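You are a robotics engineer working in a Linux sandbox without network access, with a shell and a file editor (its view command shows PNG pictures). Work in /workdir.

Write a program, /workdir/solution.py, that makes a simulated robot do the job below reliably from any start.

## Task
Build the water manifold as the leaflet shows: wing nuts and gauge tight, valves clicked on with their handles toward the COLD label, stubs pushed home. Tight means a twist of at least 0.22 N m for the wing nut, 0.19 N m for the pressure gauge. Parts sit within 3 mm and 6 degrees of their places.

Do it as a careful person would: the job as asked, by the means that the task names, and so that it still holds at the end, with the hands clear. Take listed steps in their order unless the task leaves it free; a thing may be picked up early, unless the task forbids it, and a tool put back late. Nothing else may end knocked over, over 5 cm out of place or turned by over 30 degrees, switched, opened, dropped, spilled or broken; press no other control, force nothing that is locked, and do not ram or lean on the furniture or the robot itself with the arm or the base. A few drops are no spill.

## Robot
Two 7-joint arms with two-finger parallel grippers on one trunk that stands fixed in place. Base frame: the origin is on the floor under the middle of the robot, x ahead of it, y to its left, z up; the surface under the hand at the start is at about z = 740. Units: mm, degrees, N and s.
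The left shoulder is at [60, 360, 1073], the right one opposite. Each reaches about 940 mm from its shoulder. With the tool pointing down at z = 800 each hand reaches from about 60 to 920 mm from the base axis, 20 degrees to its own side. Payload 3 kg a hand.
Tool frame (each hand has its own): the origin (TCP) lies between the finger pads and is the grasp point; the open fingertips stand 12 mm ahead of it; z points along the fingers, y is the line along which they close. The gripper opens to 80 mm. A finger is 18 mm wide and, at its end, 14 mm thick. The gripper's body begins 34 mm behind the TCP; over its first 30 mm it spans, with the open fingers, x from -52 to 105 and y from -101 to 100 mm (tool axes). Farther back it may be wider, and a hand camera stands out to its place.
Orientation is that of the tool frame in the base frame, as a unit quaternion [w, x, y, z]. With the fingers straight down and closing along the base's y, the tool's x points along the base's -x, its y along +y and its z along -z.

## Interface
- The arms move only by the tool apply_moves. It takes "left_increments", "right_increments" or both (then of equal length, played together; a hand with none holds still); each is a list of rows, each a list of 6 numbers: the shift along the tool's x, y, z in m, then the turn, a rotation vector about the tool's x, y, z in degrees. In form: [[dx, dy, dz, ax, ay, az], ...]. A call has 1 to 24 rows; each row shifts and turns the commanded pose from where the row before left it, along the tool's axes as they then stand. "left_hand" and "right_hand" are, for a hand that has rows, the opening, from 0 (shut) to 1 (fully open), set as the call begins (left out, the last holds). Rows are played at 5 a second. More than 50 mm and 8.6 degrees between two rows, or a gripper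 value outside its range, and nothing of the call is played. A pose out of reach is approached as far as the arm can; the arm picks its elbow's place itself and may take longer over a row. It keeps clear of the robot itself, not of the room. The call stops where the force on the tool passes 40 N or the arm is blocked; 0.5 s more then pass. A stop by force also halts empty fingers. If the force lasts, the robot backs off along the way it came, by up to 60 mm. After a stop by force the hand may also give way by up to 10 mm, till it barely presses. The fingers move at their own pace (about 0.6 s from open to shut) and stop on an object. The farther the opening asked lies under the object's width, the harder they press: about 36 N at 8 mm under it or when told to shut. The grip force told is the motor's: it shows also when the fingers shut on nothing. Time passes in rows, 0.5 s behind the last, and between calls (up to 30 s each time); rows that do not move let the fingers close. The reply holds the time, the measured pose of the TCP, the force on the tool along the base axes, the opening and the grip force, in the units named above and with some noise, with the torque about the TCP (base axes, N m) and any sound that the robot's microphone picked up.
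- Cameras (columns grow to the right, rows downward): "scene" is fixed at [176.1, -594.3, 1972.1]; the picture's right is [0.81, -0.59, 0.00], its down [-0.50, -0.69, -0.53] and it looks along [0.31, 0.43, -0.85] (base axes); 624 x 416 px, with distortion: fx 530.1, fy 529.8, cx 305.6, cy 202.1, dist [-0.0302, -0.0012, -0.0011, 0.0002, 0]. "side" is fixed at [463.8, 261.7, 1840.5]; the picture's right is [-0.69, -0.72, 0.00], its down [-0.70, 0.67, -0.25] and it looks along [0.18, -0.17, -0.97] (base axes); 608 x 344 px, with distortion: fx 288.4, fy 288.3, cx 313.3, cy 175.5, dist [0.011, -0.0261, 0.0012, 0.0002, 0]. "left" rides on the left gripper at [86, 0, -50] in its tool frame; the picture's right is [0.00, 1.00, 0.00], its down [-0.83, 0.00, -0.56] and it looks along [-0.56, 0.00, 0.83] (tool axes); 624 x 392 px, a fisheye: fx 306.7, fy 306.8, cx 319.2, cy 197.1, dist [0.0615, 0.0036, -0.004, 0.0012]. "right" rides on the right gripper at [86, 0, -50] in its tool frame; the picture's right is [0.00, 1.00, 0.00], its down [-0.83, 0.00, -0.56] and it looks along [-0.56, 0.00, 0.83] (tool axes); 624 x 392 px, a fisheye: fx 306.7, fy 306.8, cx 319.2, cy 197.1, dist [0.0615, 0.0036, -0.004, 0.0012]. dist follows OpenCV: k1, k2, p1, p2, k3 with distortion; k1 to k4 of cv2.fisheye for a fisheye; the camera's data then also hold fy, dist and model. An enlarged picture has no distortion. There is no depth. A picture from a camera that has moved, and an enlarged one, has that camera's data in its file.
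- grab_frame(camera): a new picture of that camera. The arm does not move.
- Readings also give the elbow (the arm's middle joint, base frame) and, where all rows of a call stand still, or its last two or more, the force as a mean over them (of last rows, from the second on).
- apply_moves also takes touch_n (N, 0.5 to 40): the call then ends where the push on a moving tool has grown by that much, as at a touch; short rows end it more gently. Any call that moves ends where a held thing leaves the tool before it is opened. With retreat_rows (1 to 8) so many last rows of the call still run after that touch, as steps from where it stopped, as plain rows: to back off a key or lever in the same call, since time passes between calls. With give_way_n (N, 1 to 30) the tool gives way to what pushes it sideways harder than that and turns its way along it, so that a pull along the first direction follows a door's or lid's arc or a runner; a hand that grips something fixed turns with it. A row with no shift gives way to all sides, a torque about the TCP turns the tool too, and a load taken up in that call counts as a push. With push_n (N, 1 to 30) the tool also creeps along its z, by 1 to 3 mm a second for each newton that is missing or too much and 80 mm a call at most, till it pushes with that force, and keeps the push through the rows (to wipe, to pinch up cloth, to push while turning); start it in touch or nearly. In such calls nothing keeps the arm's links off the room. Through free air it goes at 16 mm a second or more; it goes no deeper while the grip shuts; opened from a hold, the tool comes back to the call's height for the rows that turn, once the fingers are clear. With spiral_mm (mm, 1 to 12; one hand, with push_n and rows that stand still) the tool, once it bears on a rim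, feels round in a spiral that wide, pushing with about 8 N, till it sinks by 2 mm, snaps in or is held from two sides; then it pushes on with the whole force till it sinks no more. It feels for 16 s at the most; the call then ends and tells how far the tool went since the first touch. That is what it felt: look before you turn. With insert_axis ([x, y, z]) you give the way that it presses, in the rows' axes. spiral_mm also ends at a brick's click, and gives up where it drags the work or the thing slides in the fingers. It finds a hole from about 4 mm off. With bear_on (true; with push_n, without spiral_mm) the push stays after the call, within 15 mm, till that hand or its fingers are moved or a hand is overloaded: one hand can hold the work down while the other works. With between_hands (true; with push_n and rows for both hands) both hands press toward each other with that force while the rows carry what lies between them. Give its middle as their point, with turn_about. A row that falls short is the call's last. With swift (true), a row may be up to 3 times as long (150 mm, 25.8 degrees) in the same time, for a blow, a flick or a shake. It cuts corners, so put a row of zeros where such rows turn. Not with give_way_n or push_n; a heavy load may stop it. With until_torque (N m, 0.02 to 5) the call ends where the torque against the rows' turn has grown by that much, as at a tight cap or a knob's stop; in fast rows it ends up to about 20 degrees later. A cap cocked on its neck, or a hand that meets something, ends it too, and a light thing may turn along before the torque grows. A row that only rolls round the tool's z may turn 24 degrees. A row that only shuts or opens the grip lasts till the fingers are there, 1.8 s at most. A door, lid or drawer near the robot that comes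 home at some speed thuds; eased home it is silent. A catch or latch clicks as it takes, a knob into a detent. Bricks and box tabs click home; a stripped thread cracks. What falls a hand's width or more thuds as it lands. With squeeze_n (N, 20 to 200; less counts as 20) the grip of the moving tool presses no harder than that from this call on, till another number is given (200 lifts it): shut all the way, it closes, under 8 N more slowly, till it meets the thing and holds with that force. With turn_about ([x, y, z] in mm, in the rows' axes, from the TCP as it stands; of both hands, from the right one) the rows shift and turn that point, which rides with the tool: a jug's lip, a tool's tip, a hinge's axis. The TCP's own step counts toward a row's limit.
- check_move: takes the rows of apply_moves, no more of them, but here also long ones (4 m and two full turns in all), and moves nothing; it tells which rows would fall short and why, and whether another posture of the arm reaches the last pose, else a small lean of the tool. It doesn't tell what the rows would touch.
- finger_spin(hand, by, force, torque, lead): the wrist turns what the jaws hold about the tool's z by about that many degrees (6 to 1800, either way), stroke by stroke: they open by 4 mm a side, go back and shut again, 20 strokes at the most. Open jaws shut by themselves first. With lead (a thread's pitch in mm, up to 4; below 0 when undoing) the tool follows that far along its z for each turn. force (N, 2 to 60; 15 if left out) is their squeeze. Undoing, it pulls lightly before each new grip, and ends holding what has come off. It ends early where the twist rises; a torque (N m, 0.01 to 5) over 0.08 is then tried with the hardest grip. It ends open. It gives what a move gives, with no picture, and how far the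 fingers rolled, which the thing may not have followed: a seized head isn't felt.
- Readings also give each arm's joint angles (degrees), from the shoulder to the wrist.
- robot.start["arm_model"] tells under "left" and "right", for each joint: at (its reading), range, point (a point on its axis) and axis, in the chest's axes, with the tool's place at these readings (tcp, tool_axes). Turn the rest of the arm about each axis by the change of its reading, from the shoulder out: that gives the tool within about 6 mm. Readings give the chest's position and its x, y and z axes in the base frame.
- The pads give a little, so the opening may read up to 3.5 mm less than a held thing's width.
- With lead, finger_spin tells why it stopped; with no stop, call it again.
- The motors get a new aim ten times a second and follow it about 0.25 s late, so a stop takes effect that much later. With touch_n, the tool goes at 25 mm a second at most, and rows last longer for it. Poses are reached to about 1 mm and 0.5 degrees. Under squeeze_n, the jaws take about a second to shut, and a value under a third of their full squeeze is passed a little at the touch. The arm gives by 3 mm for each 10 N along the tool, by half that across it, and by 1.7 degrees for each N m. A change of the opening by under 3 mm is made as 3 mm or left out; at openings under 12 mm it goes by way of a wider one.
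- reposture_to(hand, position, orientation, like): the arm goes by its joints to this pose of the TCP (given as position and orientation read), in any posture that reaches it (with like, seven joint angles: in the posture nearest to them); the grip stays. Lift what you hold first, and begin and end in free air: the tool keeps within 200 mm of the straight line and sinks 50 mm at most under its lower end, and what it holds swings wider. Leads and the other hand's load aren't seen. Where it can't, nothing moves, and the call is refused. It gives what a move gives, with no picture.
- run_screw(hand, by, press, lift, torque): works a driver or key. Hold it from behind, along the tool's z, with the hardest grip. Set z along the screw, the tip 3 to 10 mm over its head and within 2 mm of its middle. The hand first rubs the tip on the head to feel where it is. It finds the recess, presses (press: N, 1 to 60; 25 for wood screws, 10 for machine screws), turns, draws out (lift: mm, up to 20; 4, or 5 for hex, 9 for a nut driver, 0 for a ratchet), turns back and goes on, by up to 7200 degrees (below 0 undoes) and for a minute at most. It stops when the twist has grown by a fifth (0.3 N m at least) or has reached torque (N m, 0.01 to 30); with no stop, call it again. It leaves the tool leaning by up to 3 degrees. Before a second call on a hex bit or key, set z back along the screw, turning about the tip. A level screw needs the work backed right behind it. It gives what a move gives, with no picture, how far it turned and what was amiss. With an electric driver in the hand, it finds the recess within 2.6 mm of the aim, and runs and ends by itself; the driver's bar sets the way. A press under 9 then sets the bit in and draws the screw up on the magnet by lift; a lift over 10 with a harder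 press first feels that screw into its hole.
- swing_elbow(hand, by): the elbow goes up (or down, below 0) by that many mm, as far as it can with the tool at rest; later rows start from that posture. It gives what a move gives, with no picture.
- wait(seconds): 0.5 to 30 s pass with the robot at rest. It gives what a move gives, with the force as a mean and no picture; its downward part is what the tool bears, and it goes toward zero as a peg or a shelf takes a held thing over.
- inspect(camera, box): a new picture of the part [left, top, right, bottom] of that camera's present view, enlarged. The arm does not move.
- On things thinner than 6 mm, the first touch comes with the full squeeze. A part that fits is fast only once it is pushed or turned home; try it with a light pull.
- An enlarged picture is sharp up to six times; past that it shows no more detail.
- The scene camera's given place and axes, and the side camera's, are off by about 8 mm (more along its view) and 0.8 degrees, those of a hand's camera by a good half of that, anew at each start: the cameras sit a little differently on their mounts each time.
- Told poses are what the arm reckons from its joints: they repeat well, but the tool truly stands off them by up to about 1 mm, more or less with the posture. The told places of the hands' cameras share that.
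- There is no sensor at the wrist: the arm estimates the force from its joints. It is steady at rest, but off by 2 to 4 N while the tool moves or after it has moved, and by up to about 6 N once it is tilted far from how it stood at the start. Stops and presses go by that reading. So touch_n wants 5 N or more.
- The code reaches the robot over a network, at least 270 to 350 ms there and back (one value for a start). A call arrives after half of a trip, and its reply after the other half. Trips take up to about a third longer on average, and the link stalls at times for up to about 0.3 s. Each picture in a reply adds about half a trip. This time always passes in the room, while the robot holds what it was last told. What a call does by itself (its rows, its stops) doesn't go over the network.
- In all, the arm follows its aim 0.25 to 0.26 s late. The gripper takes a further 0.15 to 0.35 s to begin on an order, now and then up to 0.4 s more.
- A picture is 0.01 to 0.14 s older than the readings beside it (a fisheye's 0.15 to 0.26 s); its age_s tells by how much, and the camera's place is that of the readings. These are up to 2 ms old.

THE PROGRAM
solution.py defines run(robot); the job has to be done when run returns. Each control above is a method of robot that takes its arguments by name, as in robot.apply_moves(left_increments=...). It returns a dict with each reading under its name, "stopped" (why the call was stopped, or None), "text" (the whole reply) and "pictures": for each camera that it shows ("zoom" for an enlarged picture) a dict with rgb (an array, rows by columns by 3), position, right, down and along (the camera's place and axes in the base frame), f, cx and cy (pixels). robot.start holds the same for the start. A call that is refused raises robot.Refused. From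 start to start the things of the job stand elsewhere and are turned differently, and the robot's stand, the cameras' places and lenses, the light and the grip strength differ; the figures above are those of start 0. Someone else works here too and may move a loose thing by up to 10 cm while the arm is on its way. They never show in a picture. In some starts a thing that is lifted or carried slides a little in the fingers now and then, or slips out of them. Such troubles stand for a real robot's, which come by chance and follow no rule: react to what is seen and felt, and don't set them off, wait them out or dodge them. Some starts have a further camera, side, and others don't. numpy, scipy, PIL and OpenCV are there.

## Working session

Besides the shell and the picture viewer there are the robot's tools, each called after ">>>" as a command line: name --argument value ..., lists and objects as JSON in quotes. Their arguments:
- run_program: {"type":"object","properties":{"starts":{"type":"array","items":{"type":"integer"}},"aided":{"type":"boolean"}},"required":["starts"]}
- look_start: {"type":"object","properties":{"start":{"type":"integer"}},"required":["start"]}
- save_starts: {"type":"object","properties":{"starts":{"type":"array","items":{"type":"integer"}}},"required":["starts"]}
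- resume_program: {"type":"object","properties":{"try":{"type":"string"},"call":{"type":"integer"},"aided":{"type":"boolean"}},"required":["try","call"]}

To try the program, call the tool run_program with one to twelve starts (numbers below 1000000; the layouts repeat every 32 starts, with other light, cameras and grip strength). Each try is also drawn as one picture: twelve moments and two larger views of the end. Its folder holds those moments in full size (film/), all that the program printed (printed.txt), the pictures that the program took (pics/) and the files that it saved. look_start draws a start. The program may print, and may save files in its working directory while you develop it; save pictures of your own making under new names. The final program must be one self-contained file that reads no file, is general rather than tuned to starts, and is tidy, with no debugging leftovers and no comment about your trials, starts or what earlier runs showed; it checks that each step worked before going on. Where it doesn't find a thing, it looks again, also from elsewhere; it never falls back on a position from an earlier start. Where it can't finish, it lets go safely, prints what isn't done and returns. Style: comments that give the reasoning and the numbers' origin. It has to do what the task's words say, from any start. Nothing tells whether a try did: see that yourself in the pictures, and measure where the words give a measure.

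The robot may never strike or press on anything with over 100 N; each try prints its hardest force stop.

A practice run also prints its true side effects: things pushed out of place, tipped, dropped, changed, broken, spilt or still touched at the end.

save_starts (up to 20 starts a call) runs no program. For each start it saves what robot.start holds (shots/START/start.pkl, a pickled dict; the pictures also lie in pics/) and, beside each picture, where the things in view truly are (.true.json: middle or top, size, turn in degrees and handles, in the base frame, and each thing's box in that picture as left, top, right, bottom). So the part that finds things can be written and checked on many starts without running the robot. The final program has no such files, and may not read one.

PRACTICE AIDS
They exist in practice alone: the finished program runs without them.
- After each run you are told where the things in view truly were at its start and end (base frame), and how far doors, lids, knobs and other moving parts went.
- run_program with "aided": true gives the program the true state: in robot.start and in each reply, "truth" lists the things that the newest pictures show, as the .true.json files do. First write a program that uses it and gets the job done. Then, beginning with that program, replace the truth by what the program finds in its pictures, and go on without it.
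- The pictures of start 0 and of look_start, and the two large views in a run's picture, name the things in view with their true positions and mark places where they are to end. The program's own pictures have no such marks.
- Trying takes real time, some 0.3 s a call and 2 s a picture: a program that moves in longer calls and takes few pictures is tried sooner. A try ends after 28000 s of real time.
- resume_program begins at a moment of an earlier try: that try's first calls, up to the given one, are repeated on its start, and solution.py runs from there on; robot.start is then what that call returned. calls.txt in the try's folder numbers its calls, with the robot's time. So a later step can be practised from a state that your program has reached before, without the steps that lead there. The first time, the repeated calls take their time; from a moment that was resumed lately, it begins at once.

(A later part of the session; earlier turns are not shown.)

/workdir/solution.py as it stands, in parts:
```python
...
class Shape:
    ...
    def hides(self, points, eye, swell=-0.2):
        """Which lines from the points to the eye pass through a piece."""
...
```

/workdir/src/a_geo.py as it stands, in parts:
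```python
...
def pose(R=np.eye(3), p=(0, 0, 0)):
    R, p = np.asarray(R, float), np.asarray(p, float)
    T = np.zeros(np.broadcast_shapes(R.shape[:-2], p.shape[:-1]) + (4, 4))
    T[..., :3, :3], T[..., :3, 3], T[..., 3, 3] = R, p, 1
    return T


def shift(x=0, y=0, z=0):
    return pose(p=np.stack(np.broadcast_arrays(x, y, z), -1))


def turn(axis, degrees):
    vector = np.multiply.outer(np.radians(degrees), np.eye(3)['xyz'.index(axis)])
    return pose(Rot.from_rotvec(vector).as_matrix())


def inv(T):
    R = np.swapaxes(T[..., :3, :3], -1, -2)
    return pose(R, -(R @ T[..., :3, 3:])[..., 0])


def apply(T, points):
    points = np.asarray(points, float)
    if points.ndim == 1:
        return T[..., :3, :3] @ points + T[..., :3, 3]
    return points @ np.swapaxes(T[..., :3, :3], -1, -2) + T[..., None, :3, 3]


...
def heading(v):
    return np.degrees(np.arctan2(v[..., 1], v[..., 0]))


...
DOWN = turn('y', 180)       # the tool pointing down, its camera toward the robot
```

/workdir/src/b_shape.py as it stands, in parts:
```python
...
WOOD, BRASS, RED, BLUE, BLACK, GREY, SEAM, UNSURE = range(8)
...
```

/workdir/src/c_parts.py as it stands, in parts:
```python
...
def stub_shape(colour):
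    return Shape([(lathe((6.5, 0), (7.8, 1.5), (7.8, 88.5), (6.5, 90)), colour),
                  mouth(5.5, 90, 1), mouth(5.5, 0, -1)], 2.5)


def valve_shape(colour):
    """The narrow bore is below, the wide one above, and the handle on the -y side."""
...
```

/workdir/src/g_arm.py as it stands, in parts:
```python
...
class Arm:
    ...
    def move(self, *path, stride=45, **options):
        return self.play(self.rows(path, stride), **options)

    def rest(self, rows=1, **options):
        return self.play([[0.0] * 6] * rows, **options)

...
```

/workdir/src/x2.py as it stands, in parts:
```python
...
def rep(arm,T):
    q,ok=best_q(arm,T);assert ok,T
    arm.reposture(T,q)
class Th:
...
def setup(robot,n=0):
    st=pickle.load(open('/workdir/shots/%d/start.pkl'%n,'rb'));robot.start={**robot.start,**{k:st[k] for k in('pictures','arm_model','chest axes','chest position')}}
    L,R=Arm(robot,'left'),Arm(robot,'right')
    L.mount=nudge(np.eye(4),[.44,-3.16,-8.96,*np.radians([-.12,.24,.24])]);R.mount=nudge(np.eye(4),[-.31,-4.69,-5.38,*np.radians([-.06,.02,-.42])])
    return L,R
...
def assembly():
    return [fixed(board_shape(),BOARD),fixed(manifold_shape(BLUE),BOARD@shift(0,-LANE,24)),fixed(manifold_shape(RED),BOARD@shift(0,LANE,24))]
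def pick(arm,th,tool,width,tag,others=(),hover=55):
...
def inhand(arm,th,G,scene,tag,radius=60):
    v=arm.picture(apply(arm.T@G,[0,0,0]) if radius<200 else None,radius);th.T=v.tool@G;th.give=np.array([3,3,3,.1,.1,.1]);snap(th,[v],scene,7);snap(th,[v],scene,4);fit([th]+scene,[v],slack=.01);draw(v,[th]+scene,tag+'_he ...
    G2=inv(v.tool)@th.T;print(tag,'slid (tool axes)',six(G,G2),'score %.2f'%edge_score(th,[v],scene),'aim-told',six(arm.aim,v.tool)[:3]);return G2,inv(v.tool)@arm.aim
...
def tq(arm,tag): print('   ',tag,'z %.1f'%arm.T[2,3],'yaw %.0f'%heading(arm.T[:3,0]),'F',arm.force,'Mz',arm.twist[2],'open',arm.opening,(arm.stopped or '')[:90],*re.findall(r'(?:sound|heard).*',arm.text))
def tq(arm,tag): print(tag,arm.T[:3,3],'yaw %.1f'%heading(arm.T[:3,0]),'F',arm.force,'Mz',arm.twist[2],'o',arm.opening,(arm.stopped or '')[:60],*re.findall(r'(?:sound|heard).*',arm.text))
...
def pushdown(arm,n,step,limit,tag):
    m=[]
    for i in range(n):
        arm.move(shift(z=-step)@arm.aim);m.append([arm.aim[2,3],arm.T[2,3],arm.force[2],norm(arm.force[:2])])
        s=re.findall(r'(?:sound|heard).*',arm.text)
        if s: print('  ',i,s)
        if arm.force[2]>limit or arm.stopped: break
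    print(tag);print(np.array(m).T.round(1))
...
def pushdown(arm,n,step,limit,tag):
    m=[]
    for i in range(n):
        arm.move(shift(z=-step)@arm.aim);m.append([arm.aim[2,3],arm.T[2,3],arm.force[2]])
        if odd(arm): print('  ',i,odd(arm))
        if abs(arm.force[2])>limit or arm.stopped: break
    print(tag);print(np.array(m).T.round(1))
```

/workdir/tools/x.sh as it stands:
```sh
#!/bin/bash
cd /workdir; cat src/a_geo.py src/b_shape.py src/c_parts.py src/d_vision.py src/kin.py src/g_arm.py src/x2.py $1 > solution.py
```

```bash
cd /workdir; cat > /tmp/e12.py <<'E'
def run(robot):
    L,R=setup(robot);R.wood=L.wood=(0.2,0.25)
    board,cold,hot=assembly();sc=[board,cold];A=L
    pushdown(A,9,2.2,28,'valve push');A.move(shift(z=-1)@A.T);tq(A,'relax');pushdown(A,4,-2,3.5,'pull');A.rest(opening=45);tq(A,'open');A.move(shift(z=150)@A.aim,shift(450,450,1000)@pose(A.aim[:3,:3]));A=R
    val=Th(valve_shape(RED),board.T@shift(-74.5,-41.5,52),(2,2,1,.02,.02,.1))
    st=Th(stub_shape(RED),shift(814,-222,748),(5,5,.5,.01,.01,.002));g=shift(z=84)@turn('z',-60)@DOWN
    rep(A,shift(z=60)@st.T@g);G=pick(A,st,st.T@g,18,'stub')
    goal=shift(*apply(val.T,[0,0,56]))@turn('z',60)
    A.move(shift(z=150)@A.aim,shift(z=60)@goal@g,shift(z=12)@goal@g);tq(A,'over')
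    G,D=inhand(A,st,G,sc+[val],'stub',250);goal=shift(*apply(val.T,[0,0,56]))@turn('z',heading(st.T[:3,0]));print('valve top tool z',(goal@inv(G)@D)[2,3],val.T[:3,3])
    A.move(shift(z=3)@goal@inv(G)@D,shift(z=-14)@goal@inv(G)@D,stride=4);pushdown(A,10,2.5,28,'stub push')
    A.move(shift(z=-1)@A.T);tq(A,'relax');pushdown(A,4,-2,3.5,'pull');A.rest(opening=30);tq(A,'open');A.move(shift(z=22)@A.T);A.rest(opening=0);pushdown(A,14,2.5,36,'top push')
E
tools/x.sh /tmp/e12.py
```

```text
(no output)
```

>>> resume_program --try "022_start0" --call 81

```text
start 0: the program ran to its end; ended at 197 s after 55 calls; force stops 0; side effects: wm tail3 is still touched; picture: runs/024_start0/film.png
truly, at the start (base frame, mm): manifold backboard middle [674.0, 66.0, 775.0], turned -88.0 degrees; cold manifold middle [543.0, 60.0, 761.0], turned -89.0 degrees; pipe stub middle [791.0, -182.0, 793.0], turned -60.0 degrees; pipe stub middle [837.0, -261.0, 793.0], turned -60.0 degrees; pipe stub middle [860.0, -301.0, 793.0], turned -60.0 degrees; hot manifold middle [826.0, 18.0, 761.0], turned -90.0 degrees; pipe stub middle [814.0, -222.0, 793.0], turned -60.0 degrees; pipe stub middle [883.0, -341.0, 793.0], turned -60.0 degrees; clamp strap middle [710.0, -346.0, 748.0], turned -15.0 degrees; clamp strap middle [621.0, -190.0, 748.0], turned 159.0 degrees; shutoff valve middle [516.0, 479.0, 756.0], turned 155.0 degrees; shutoff valve middle [595.0, 335.0, 760.0], turned -38.0 degrees; shutoff valve middle [587.0, 397.0, 761.0], turned -108.0 degrees; shutoff valve middle [819.0, 250.0, 751.0], turned -90.0 degrees; shutoff valve middle [516.0, 390.0, 751.0], turned 115.0 degrees; wing nut middle [516.0, -286.0, 749.0], turned -37.0 degrees
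truly, at the end (base frame, mm): manifold backboard middle [674.0, 66.0, 775.0], turned -88.0 degrees; cold manifold middle [633.0, 53.0, 785.0], turned -88.0 degrees; pipe stub middle [791.0, -182.0, 793.0], turned -60.0 degrees; pipe stub middle [837.0, -261.0, 793.0], turned -60.0 degrees; pipe stub middle [860.0, -301.0, 793.0], turned -60.0 degrees; hot manifold middle [826.0, 18.0, 761.0], turned -90.0 degrees; pipe stub middle [630.0, 142.0, 873.0], turned 2.0 degrees; pipe stub middle [883.0, -341.0, 793.0], turned -60.0 degrees; clamp strap middle [710.0, -346.0, 748.0], turned -15.0 degrees; clamp strap middle [621.0, -190.0, 748.0], turned 159.0 degrees; shutoff valve middle [516.0, 479.0, 756.0], turned 155.0 degrees; shutoff valve middle [595.0, 335.0, 761.0], turned -38.0 degrees; shutoff valve middle [587.0, 397.0, 761.0], turned -108.0 degrees; shutoff valve middle [624.0, 140.0, 820.0], turned -87.0 degrees; shutoff valve middle [516.0, 390.0, 751.0], turned 115.0 degrees; wing nut middle [516.0, -286.0, 749.0], turned -37.0 degrees
valve push
[[843.9 841.7 839.5 837.3 835.1 832.9 830.7]
 [844.9 844.9 844.8 844.8 844.9 844.8 843.9]
 [  0.6   5.6  10.5  14.8  21.4  25.4  28.4]]
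relax [629.4 138.4 844. ] yaw 92.8 F [-1.8 -0.5  1.7] Mz 0.09 o 22.7
pull
[[844.9 846.9 848.9 850.9]
 [844.4 846.5 848.3 850.6]
 [ -1.9  -2.7  -3.1  -2.6]]
open [629.3 138.5 850.6] yaw 92.8 F [-2.4 -0.4 -1.6] Mz -0.27 o 44.5
stub seen [ 0.85 -0.61  1.82 -1.42 -0.82  0.  ] score 0.66
stub down p [ 813.9 -221.1  833.8] F [ 1.3  3.2 -0.6] M [-0.45  0.06  0.08] open 29.8
stub shut p [ 813.9 -220.9  833.9] F [ 1.6  2.9 -0.3] M [-0.42  0.09  0.1 ] open 15.0
over [630.1 139.5 944.3] yaw 179.8 F [-0.3  3.4 -0.5] Mz -0.02 o 15.0
stub slid (tool axes) [ 2.35 -0.56  0.99  0.42  1.41  1.5 ] score 0.74 aim-told [0.36 0.83 0.67]
valve top tool z 932.0561861691161 [629.77 139.94 791.7 ]
stub push
[[915.6 913.1 910.6 908.1 905.6 903.1 900.6 898.1 895.6 893.1]
 [915.8 913.9 913.8 913.8 913.7 913.7 913.5 913.5 913.4 913.3]
 [ -0.5   1.5   5.3   9.5  12.7  16.5  19.5  23.1  26.7  30.4]]
relax [630.9 140.6 913.6] yaw 180.0 F [1.2 0.1 1.6] Mz 0.0 o 15.0
pull
[[914.3 916.3 918.3 920.3]
 [914.1 916.4 918.4 920.5]
 [  0.3  -0.9  -1.4   0.2]]
open [631.4 141.  920.3] yaw -179.9 F [0.3 1.4 0.3] Mz -0.13 o 30.1
top push
[[939.8 937.3 934.8 932.3 929.8 927.3 924.8 922.3 919.8 917.3 914.8 912.3 909.8 907.3]
 [939.6 937.2 934.6 932.3 930.7 930.7 930.7 930.7 930.8 930.6 930.7 930.6 930.6 930.9]
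 [ -1.8  -1.4   0.4   0.3   2.    5.7  10.   13.3  16.6  19.9  23.9  26.4  31.3  34.1]]
```

```bash
head -c 1000 /workdir/runs/024_start0/printed.txt
```

```text
valve push
[[843.9 841.7 839.5 837.3 835.1 832.9 830.7]
 [844.9 844.9 844.8 844.8 844.9 844.8 843.9]
 [  0.6   5.6  10.5  14.8  21.4  25.4  28.4]]
relax [629.4 138.4 844. ] yaw 92.8 F [-1.8 -0.5  1.7] Mz 0.09 o 22.7
pull
[[844.9 846.9 848.9 850.9]
 [844.4 846.5 848.3 850.6]
 [ -1.9  -2.7  -3.1  -2.6]]
open [629.3 138.5 850.6] yaw 92.8 F [-2.4 -0.4 -1.6] Mz -0.27 o 44.5
stub seen [ 0.85 -0.61  1.82 -1.42 -0.82  0.  ] score 0.66
stub down p [ 813.9 -221.1  833.8] F [ 1.3  3.2 -0.6] M [-0.45  0.06  0.08] open 29.8
stub shut p [ 813.9 -220.9  833.9] F [ 1.6  2.9 -0.3] M [-0.42  0.09  0.1 ] open 15.0
over [630.1 139.5 944.3] yaw 179.8 F [-0.3  3.4 -0.5] Mz -0.02 o 15.0
stub slid (tool axes) [ 2.35 -0.56  0.99  0.42  1.41  1.5 ] score 0.74 aim-told [0.36 0.83 0.67]
valve top tool z 932.0561861691161 [629.77 139.94 791.7 ]
stub push
[[915.6 913.1 910.6 908.1 905.6 903.1 900.6 898.1 895.6 893.1]
 [915.8 913.9 913.8 913.8 913.7 913.7 913.5 913.5 913.4 913.3]
 [ -0.5   1.5   5.3   9.5  12.7  16.
```

```bash
cd /workdir
cat src/x1.py; cat src/x0.py | head -40; ls runs/007_start0; cat runs/007_start0/printed.txt | head -20
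```

```text
SIGN={'left':1,'right':-1}
def best_q(ch,h,T):
    s=SIGN[h];az=np.degrees(np.arctan2(T[1,3]-360*s,T[0,3]-60))*-s
    seeds=np.radians([[az*.6,10,az*.4,120,0,60,q7] for q7 in(-170,-90,-10,70)])
    q,ok=ch.solve(np.repeat(T[None],4,0),seeds,80)
    cost=(((q-(ch.lo+ch.hi)/2)/(ch.hi-ch.lo)*2)**4).sum(1)+100*~ok
    return q[cost.argmin()],ok[cost.argmin()]
def viewT(target,yaw,dist,tilt):
    R=rz(yaw)@ry(tilt)@DOWN
    cam=np.array(target)-R@np.array([-.5635,0,.8261])*dist
    return pose(R,cam-R@np.array([86,0,-50.]))
SURVEY=[(500,480,0,30),(640,330,70,8),(780,170,0,14),(520,130,-80,14),(740,450,-170,16)]
import numpy as np, cv2, pickle, time
from scipy.spatial.transform import Rotation as Rot
np.set_printoptions(precision=2,suppress=True,linewidth=160)
def T_of(p,q):
    T=np.eye(4);T[:3,:3]=Rot.from_quat([q[1],q[2],q[3],q[0]]).as_matrix();T[:3,3]=p;return T
def quat(R):
    q=Rot.from_matrix(R).as_quat();return [q[3],q[0],q[1],q[2]]
def rz(a): return Rot.from_euler('z',a,degrees=True).as_matrix()
def ry(a): return Rot.from_euler('y',a,degrees=True).as_matrix()
def rx(a): return Rot.from_euler('x',a,degrees=True).as_matrix()
DOWN=np.diag([-1.,1,-1])
def pose(R,p):
    T=np.eye(4);T[:3,:3]=R;T[:3,3]=p;return T
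class B:
    def __init__(s,robot): s.r=robot;s.last=robot.start;s.shots=[]
    def T(s,h): return T_of(s.last[h+'_position'],s.last[h+'_orientation'])
    def go(s,h,T,step=45,deg=8,**kw):
        A=s.T(h);d=T[:3,3]-A[:3,3];w=Rot.from_matrix(A[:3,:3].T@T[:3,:3]).as_rotvec()
        n=max(1,int(np.ceil(max(np.linalg.norm(d)/step,np.degrees(np.linalg.norm(w))/deg))))
        rows=[];R=A[:3,:3]
        for i in range(n):
            rows.append([*(R.T@d/n/1000),*np.degrees(w/n)]);R=R@Rot.from_rotvec(w/n).as_matrix()
        for i in range(0,n,24):
            t=time.time();s.last=s.r.apply_moves(**{h+'_increments':[[float(v) for v in r] for r in rows[i:i+24]]},**kw)
        E=np.linalg.inv(T)@s.T(h)
        print('go',h,n,'err',E[:3,3],np.degrees(Rot.from_matrix(E[:3,:3]).as_rotvec()),s.last['stopped'],list(s.last.get('pictures',{})),'t',s.last['t'],'%.1f'%(time.time()-t),s.last[h+'_joint angles'])
    def view(s,h,target,yaw,dist,tilt=0):
        R=rz(yaw)@ry(tilt)@DOWN
        cam=np.array(target)-R@np.array([-.5635,0,.8261])*dist
        s.go(h,pose(R,cam-R@np.array([86,0,-50.])))
    def zoom(s,h,half,tag):
        r=s.r.inspect(camera=h,box=[319-half,197-int(half*.63),319+half,197+int(half*.63)])
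        p=dict(r['pictures']['zoom']);p['tool']=s.T(h);p['tag']=tag;p['hand']=h;s.shots.append(p);return r
    def full(s,h,tag):
        r=s.r.grab_frame(camera=h)
        p=dict(r['pictures'][h]);p['tool']=s.T(h);p['tag']=tag;p['hand']=h;s.shots.append(p);return r
calls.txt
film
film.png
pics
printed.txt
shots.pkl
solution.py
```

```bash
cd /workdir; tail -22 runs/007_start0/solution.py; ls runs/007_start0/pics | head -12; cat runs/007_start0/pics/005*zoom.json | head -c 700; python3 - <<'E'
import pickle
for n in range(32):
    s=pickle.load(open(f'/workdir/shots/{n}/start.pkl','rb'))
    print(n,[round(v) for v in s['left_position']],[round(v) for v in s['right_position']],[round(v) for v in s['chest position']],s['chest axes'][0][1],s['pictures']['left']['rgb'].shape,round(s['pictures']['left']['f']),'side' in s['pictures'])
E
```

```text
    s=SIGN[h];az=np.degrees(np.arctan2(T[1,3]-360*s,T[0,3]-60))*-s
    seeds=np.radians([[az*.6,10,az*.4,120,0,60,q7] for q7 in(-170,-90,-10,70)])
    q,ok=ch.solve(np.repeat(T[None],4,0),seeds,80)
    cost=(((q-(ch.lo+ch.hi)/2)/(ch.hi-ch.lo)*2)**4).sum(1)+100*~ok
    return q[cost.argmin()],ok[cost.argmin()]
def viewT(target,yaw,dist,tilt):
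    R=rz(yaw)@ry(tilt)@DOWN
    cam=np.array(target)-R@np.array([-.5635,0,.8261])*dist
    return pose(R,cam-R@np.array([86,0,-50.]))
SURVEY=[(500,480,0,30),(640,330,70,8),(780,170,0,14),(520,130,-80,14),(740,450,-170,16)]
def run(robot):
    b=B(robot); ch={h:Chain(robot.start,h) for h in('left','right')}
    def rep(h,T):
        q,ok=best_q(ch[h],h,T)
        b.last=robot.reposture_to(hand=h,position=T[:3,3].tolist(),orientation=quat(T[:3,:3]),like=np.degrees(q).tolist())
    rep('right',pose(DOWN,[350,-520,1050]))
    for h in('left','right'):
        s=SIGN[h]
        for x,y,yaw,tilt in SURVEY:
            rep(h,viewT([x,y*s,745],yaw*s,430,tilt)); b.zoom(h,194,'survey')
        if h=='left': rep(h,pose(DOWN,[350,520*s,1050]))
    pickle.dump(b.shots,open('shots.pkl','wb'))
000_left.json
000_left.png
000_right.json
000_right.png
000_scene.json
000_scene.png
000_side.json
000_side.png
003_zoom.json
003_zoom.png
006_zoom.json
006_zoom.png
0 [500, 177, 1075] [547, -273, 1015] [0, 0, 1073] -0.0004 (392, 624, 3) 307 True
1 [539, 94, 1015] [413, -320, 1073] [0, 0, 1073] -0.0004 (392, 624, 3) 307 True
2 [553, 227, 997] [616, -273, 1030] [0, 0, 1073] 0.0 (392, 624, 3) 307 True
3 [531, 160, 994] [534, -309, 1048] [0, 0, 1073] 0.0 (392, 624, 3) 307 True
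4 [490, 168, 1013] [614, -237, 1088] [0, 0, 1073] -0.0004 (392, 624, 3) 307 True
5 [407, 50, 1062] [501, -291, 1089] [0, 0, 1073] -0.0004 (392, 624, 3) 307 True
6 [616, 116, 1079] [527, -355, 1001] [0, 0, 1073] -0.0004 (392, 624, 3) 307 True
7 [535, 152, 1086] [586, -319, 1053] [0, 0, 1073] -0.0004 (392, 624, 3) 307 True
8 [626, 112, 991] [498, -267, 1092] [0, 0, 1073] -0.0004 (392, 624, 3) 307 True
9 [523, 186, 1087] [612, -254, 1087] [0, 0, 1073] -0.0004 (392, 624, 3) 307 True
10 [502, 184, 1069] [470, -245, 1033] [0, 0, 1073] -0.0004 (392, 624, 3) 307 True
11 [408, 47, 1073] [456, -499, 1076] [0, 0, 1073] 0.0 (392, 624, 3) 307 True
12 [506, 170, 988] [611, -246, 1080] [0, 0, 1073] -0.0004 (392, 624, 3) 307 True
13 [571, 170, 1032] [439, -295, 1060] [0, 0, 1073] -0.0004 (392, 624, 3) 307 True
14 [408, 42, 1078] [454, -279, 1014] [0, 0, 1073] -0.0004 (392, 624, 3) 307 True
15 [501, 142, 1001] [495, -286, 1080] [0, 0, 1073] -0.0004 (392, 624, 3) 307 True
16 [588, 187, 991] [485, -273, 994] [0, 0, 1073] -0.0004 (392, 624, 3) 307 True
17 [482, 59, 1005] [470, -342, 1094] [0, 0, 1073] 0.0 (392, 624, 3) 307 True
18 [406, 59, 1087] [562, -315, 1023] [0, 0, 1073] 0.0 (392, 624, 3) 307 True
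19 [565, 149, 1096] [575, -318, 989] [0, 0, 1073] 0.0 (392, 624, 3) 307 True
20 [480, 77, 992] [530, -374, 1003] [0, 0, 1073] -0.0004 (392, 624, 3) 307 True
21 [409, 36, 1091] [557, -345, 1094] [0, 0, 1073] -0.0004 (392, 624, 3) 307 True
22 [556, 185, 1053] [550, -243, 1026] [0, 0, 1073] -0.0004 (392, 624, 3) 307 True
23 [645, 25, 1006] [370, -362, 1091] [0, 0, 1073] 0.0 (392, 624, 3) 307 True
24 [547, 228, 989] [615, -318, 1079] [0, 0, 1073] -0.0004 (392, 624, 3) 307 True
25 [516, 142, 1024] [558, -415, 1044] [0, 0, 1073] -0.0004 (392, 624, 3) 307 True
26 [630, 220, 1074] [578, -280, 1000] [0, 0, 1073] -0.0004 (392, 624, 3) 307 True
27 [481, 61, 1025] [378, -373, 997] [0, 0, 1073] 0.0 (392, 624, 3) 307 True
28 [480, 75, 1036] [560, -305, 1095] [0, 0, 1073] 0.0 (392, 624, 3) 307 True
29 [594, 42, 1000] [535, -348, 1013] [0, 0, 1073] 0.0 (392, 624, 3) 307 True
30 [480, 72, 1021] [402, -336, 1091] [0, 0, 1073] 0.0 (392, 624, 3) 307 True
31 [670, 135, 1035] [504, -298, 1071] [0, 0, 1073] -0.0004 (392, 624, 3) 307 Truecat: 'runs/007_start0/pics/005*zoom.json': No such file or directory
```

```bash
cd /workdir
cp runs/007_start0/solution.py solution.py
```

```text
(no output)
```

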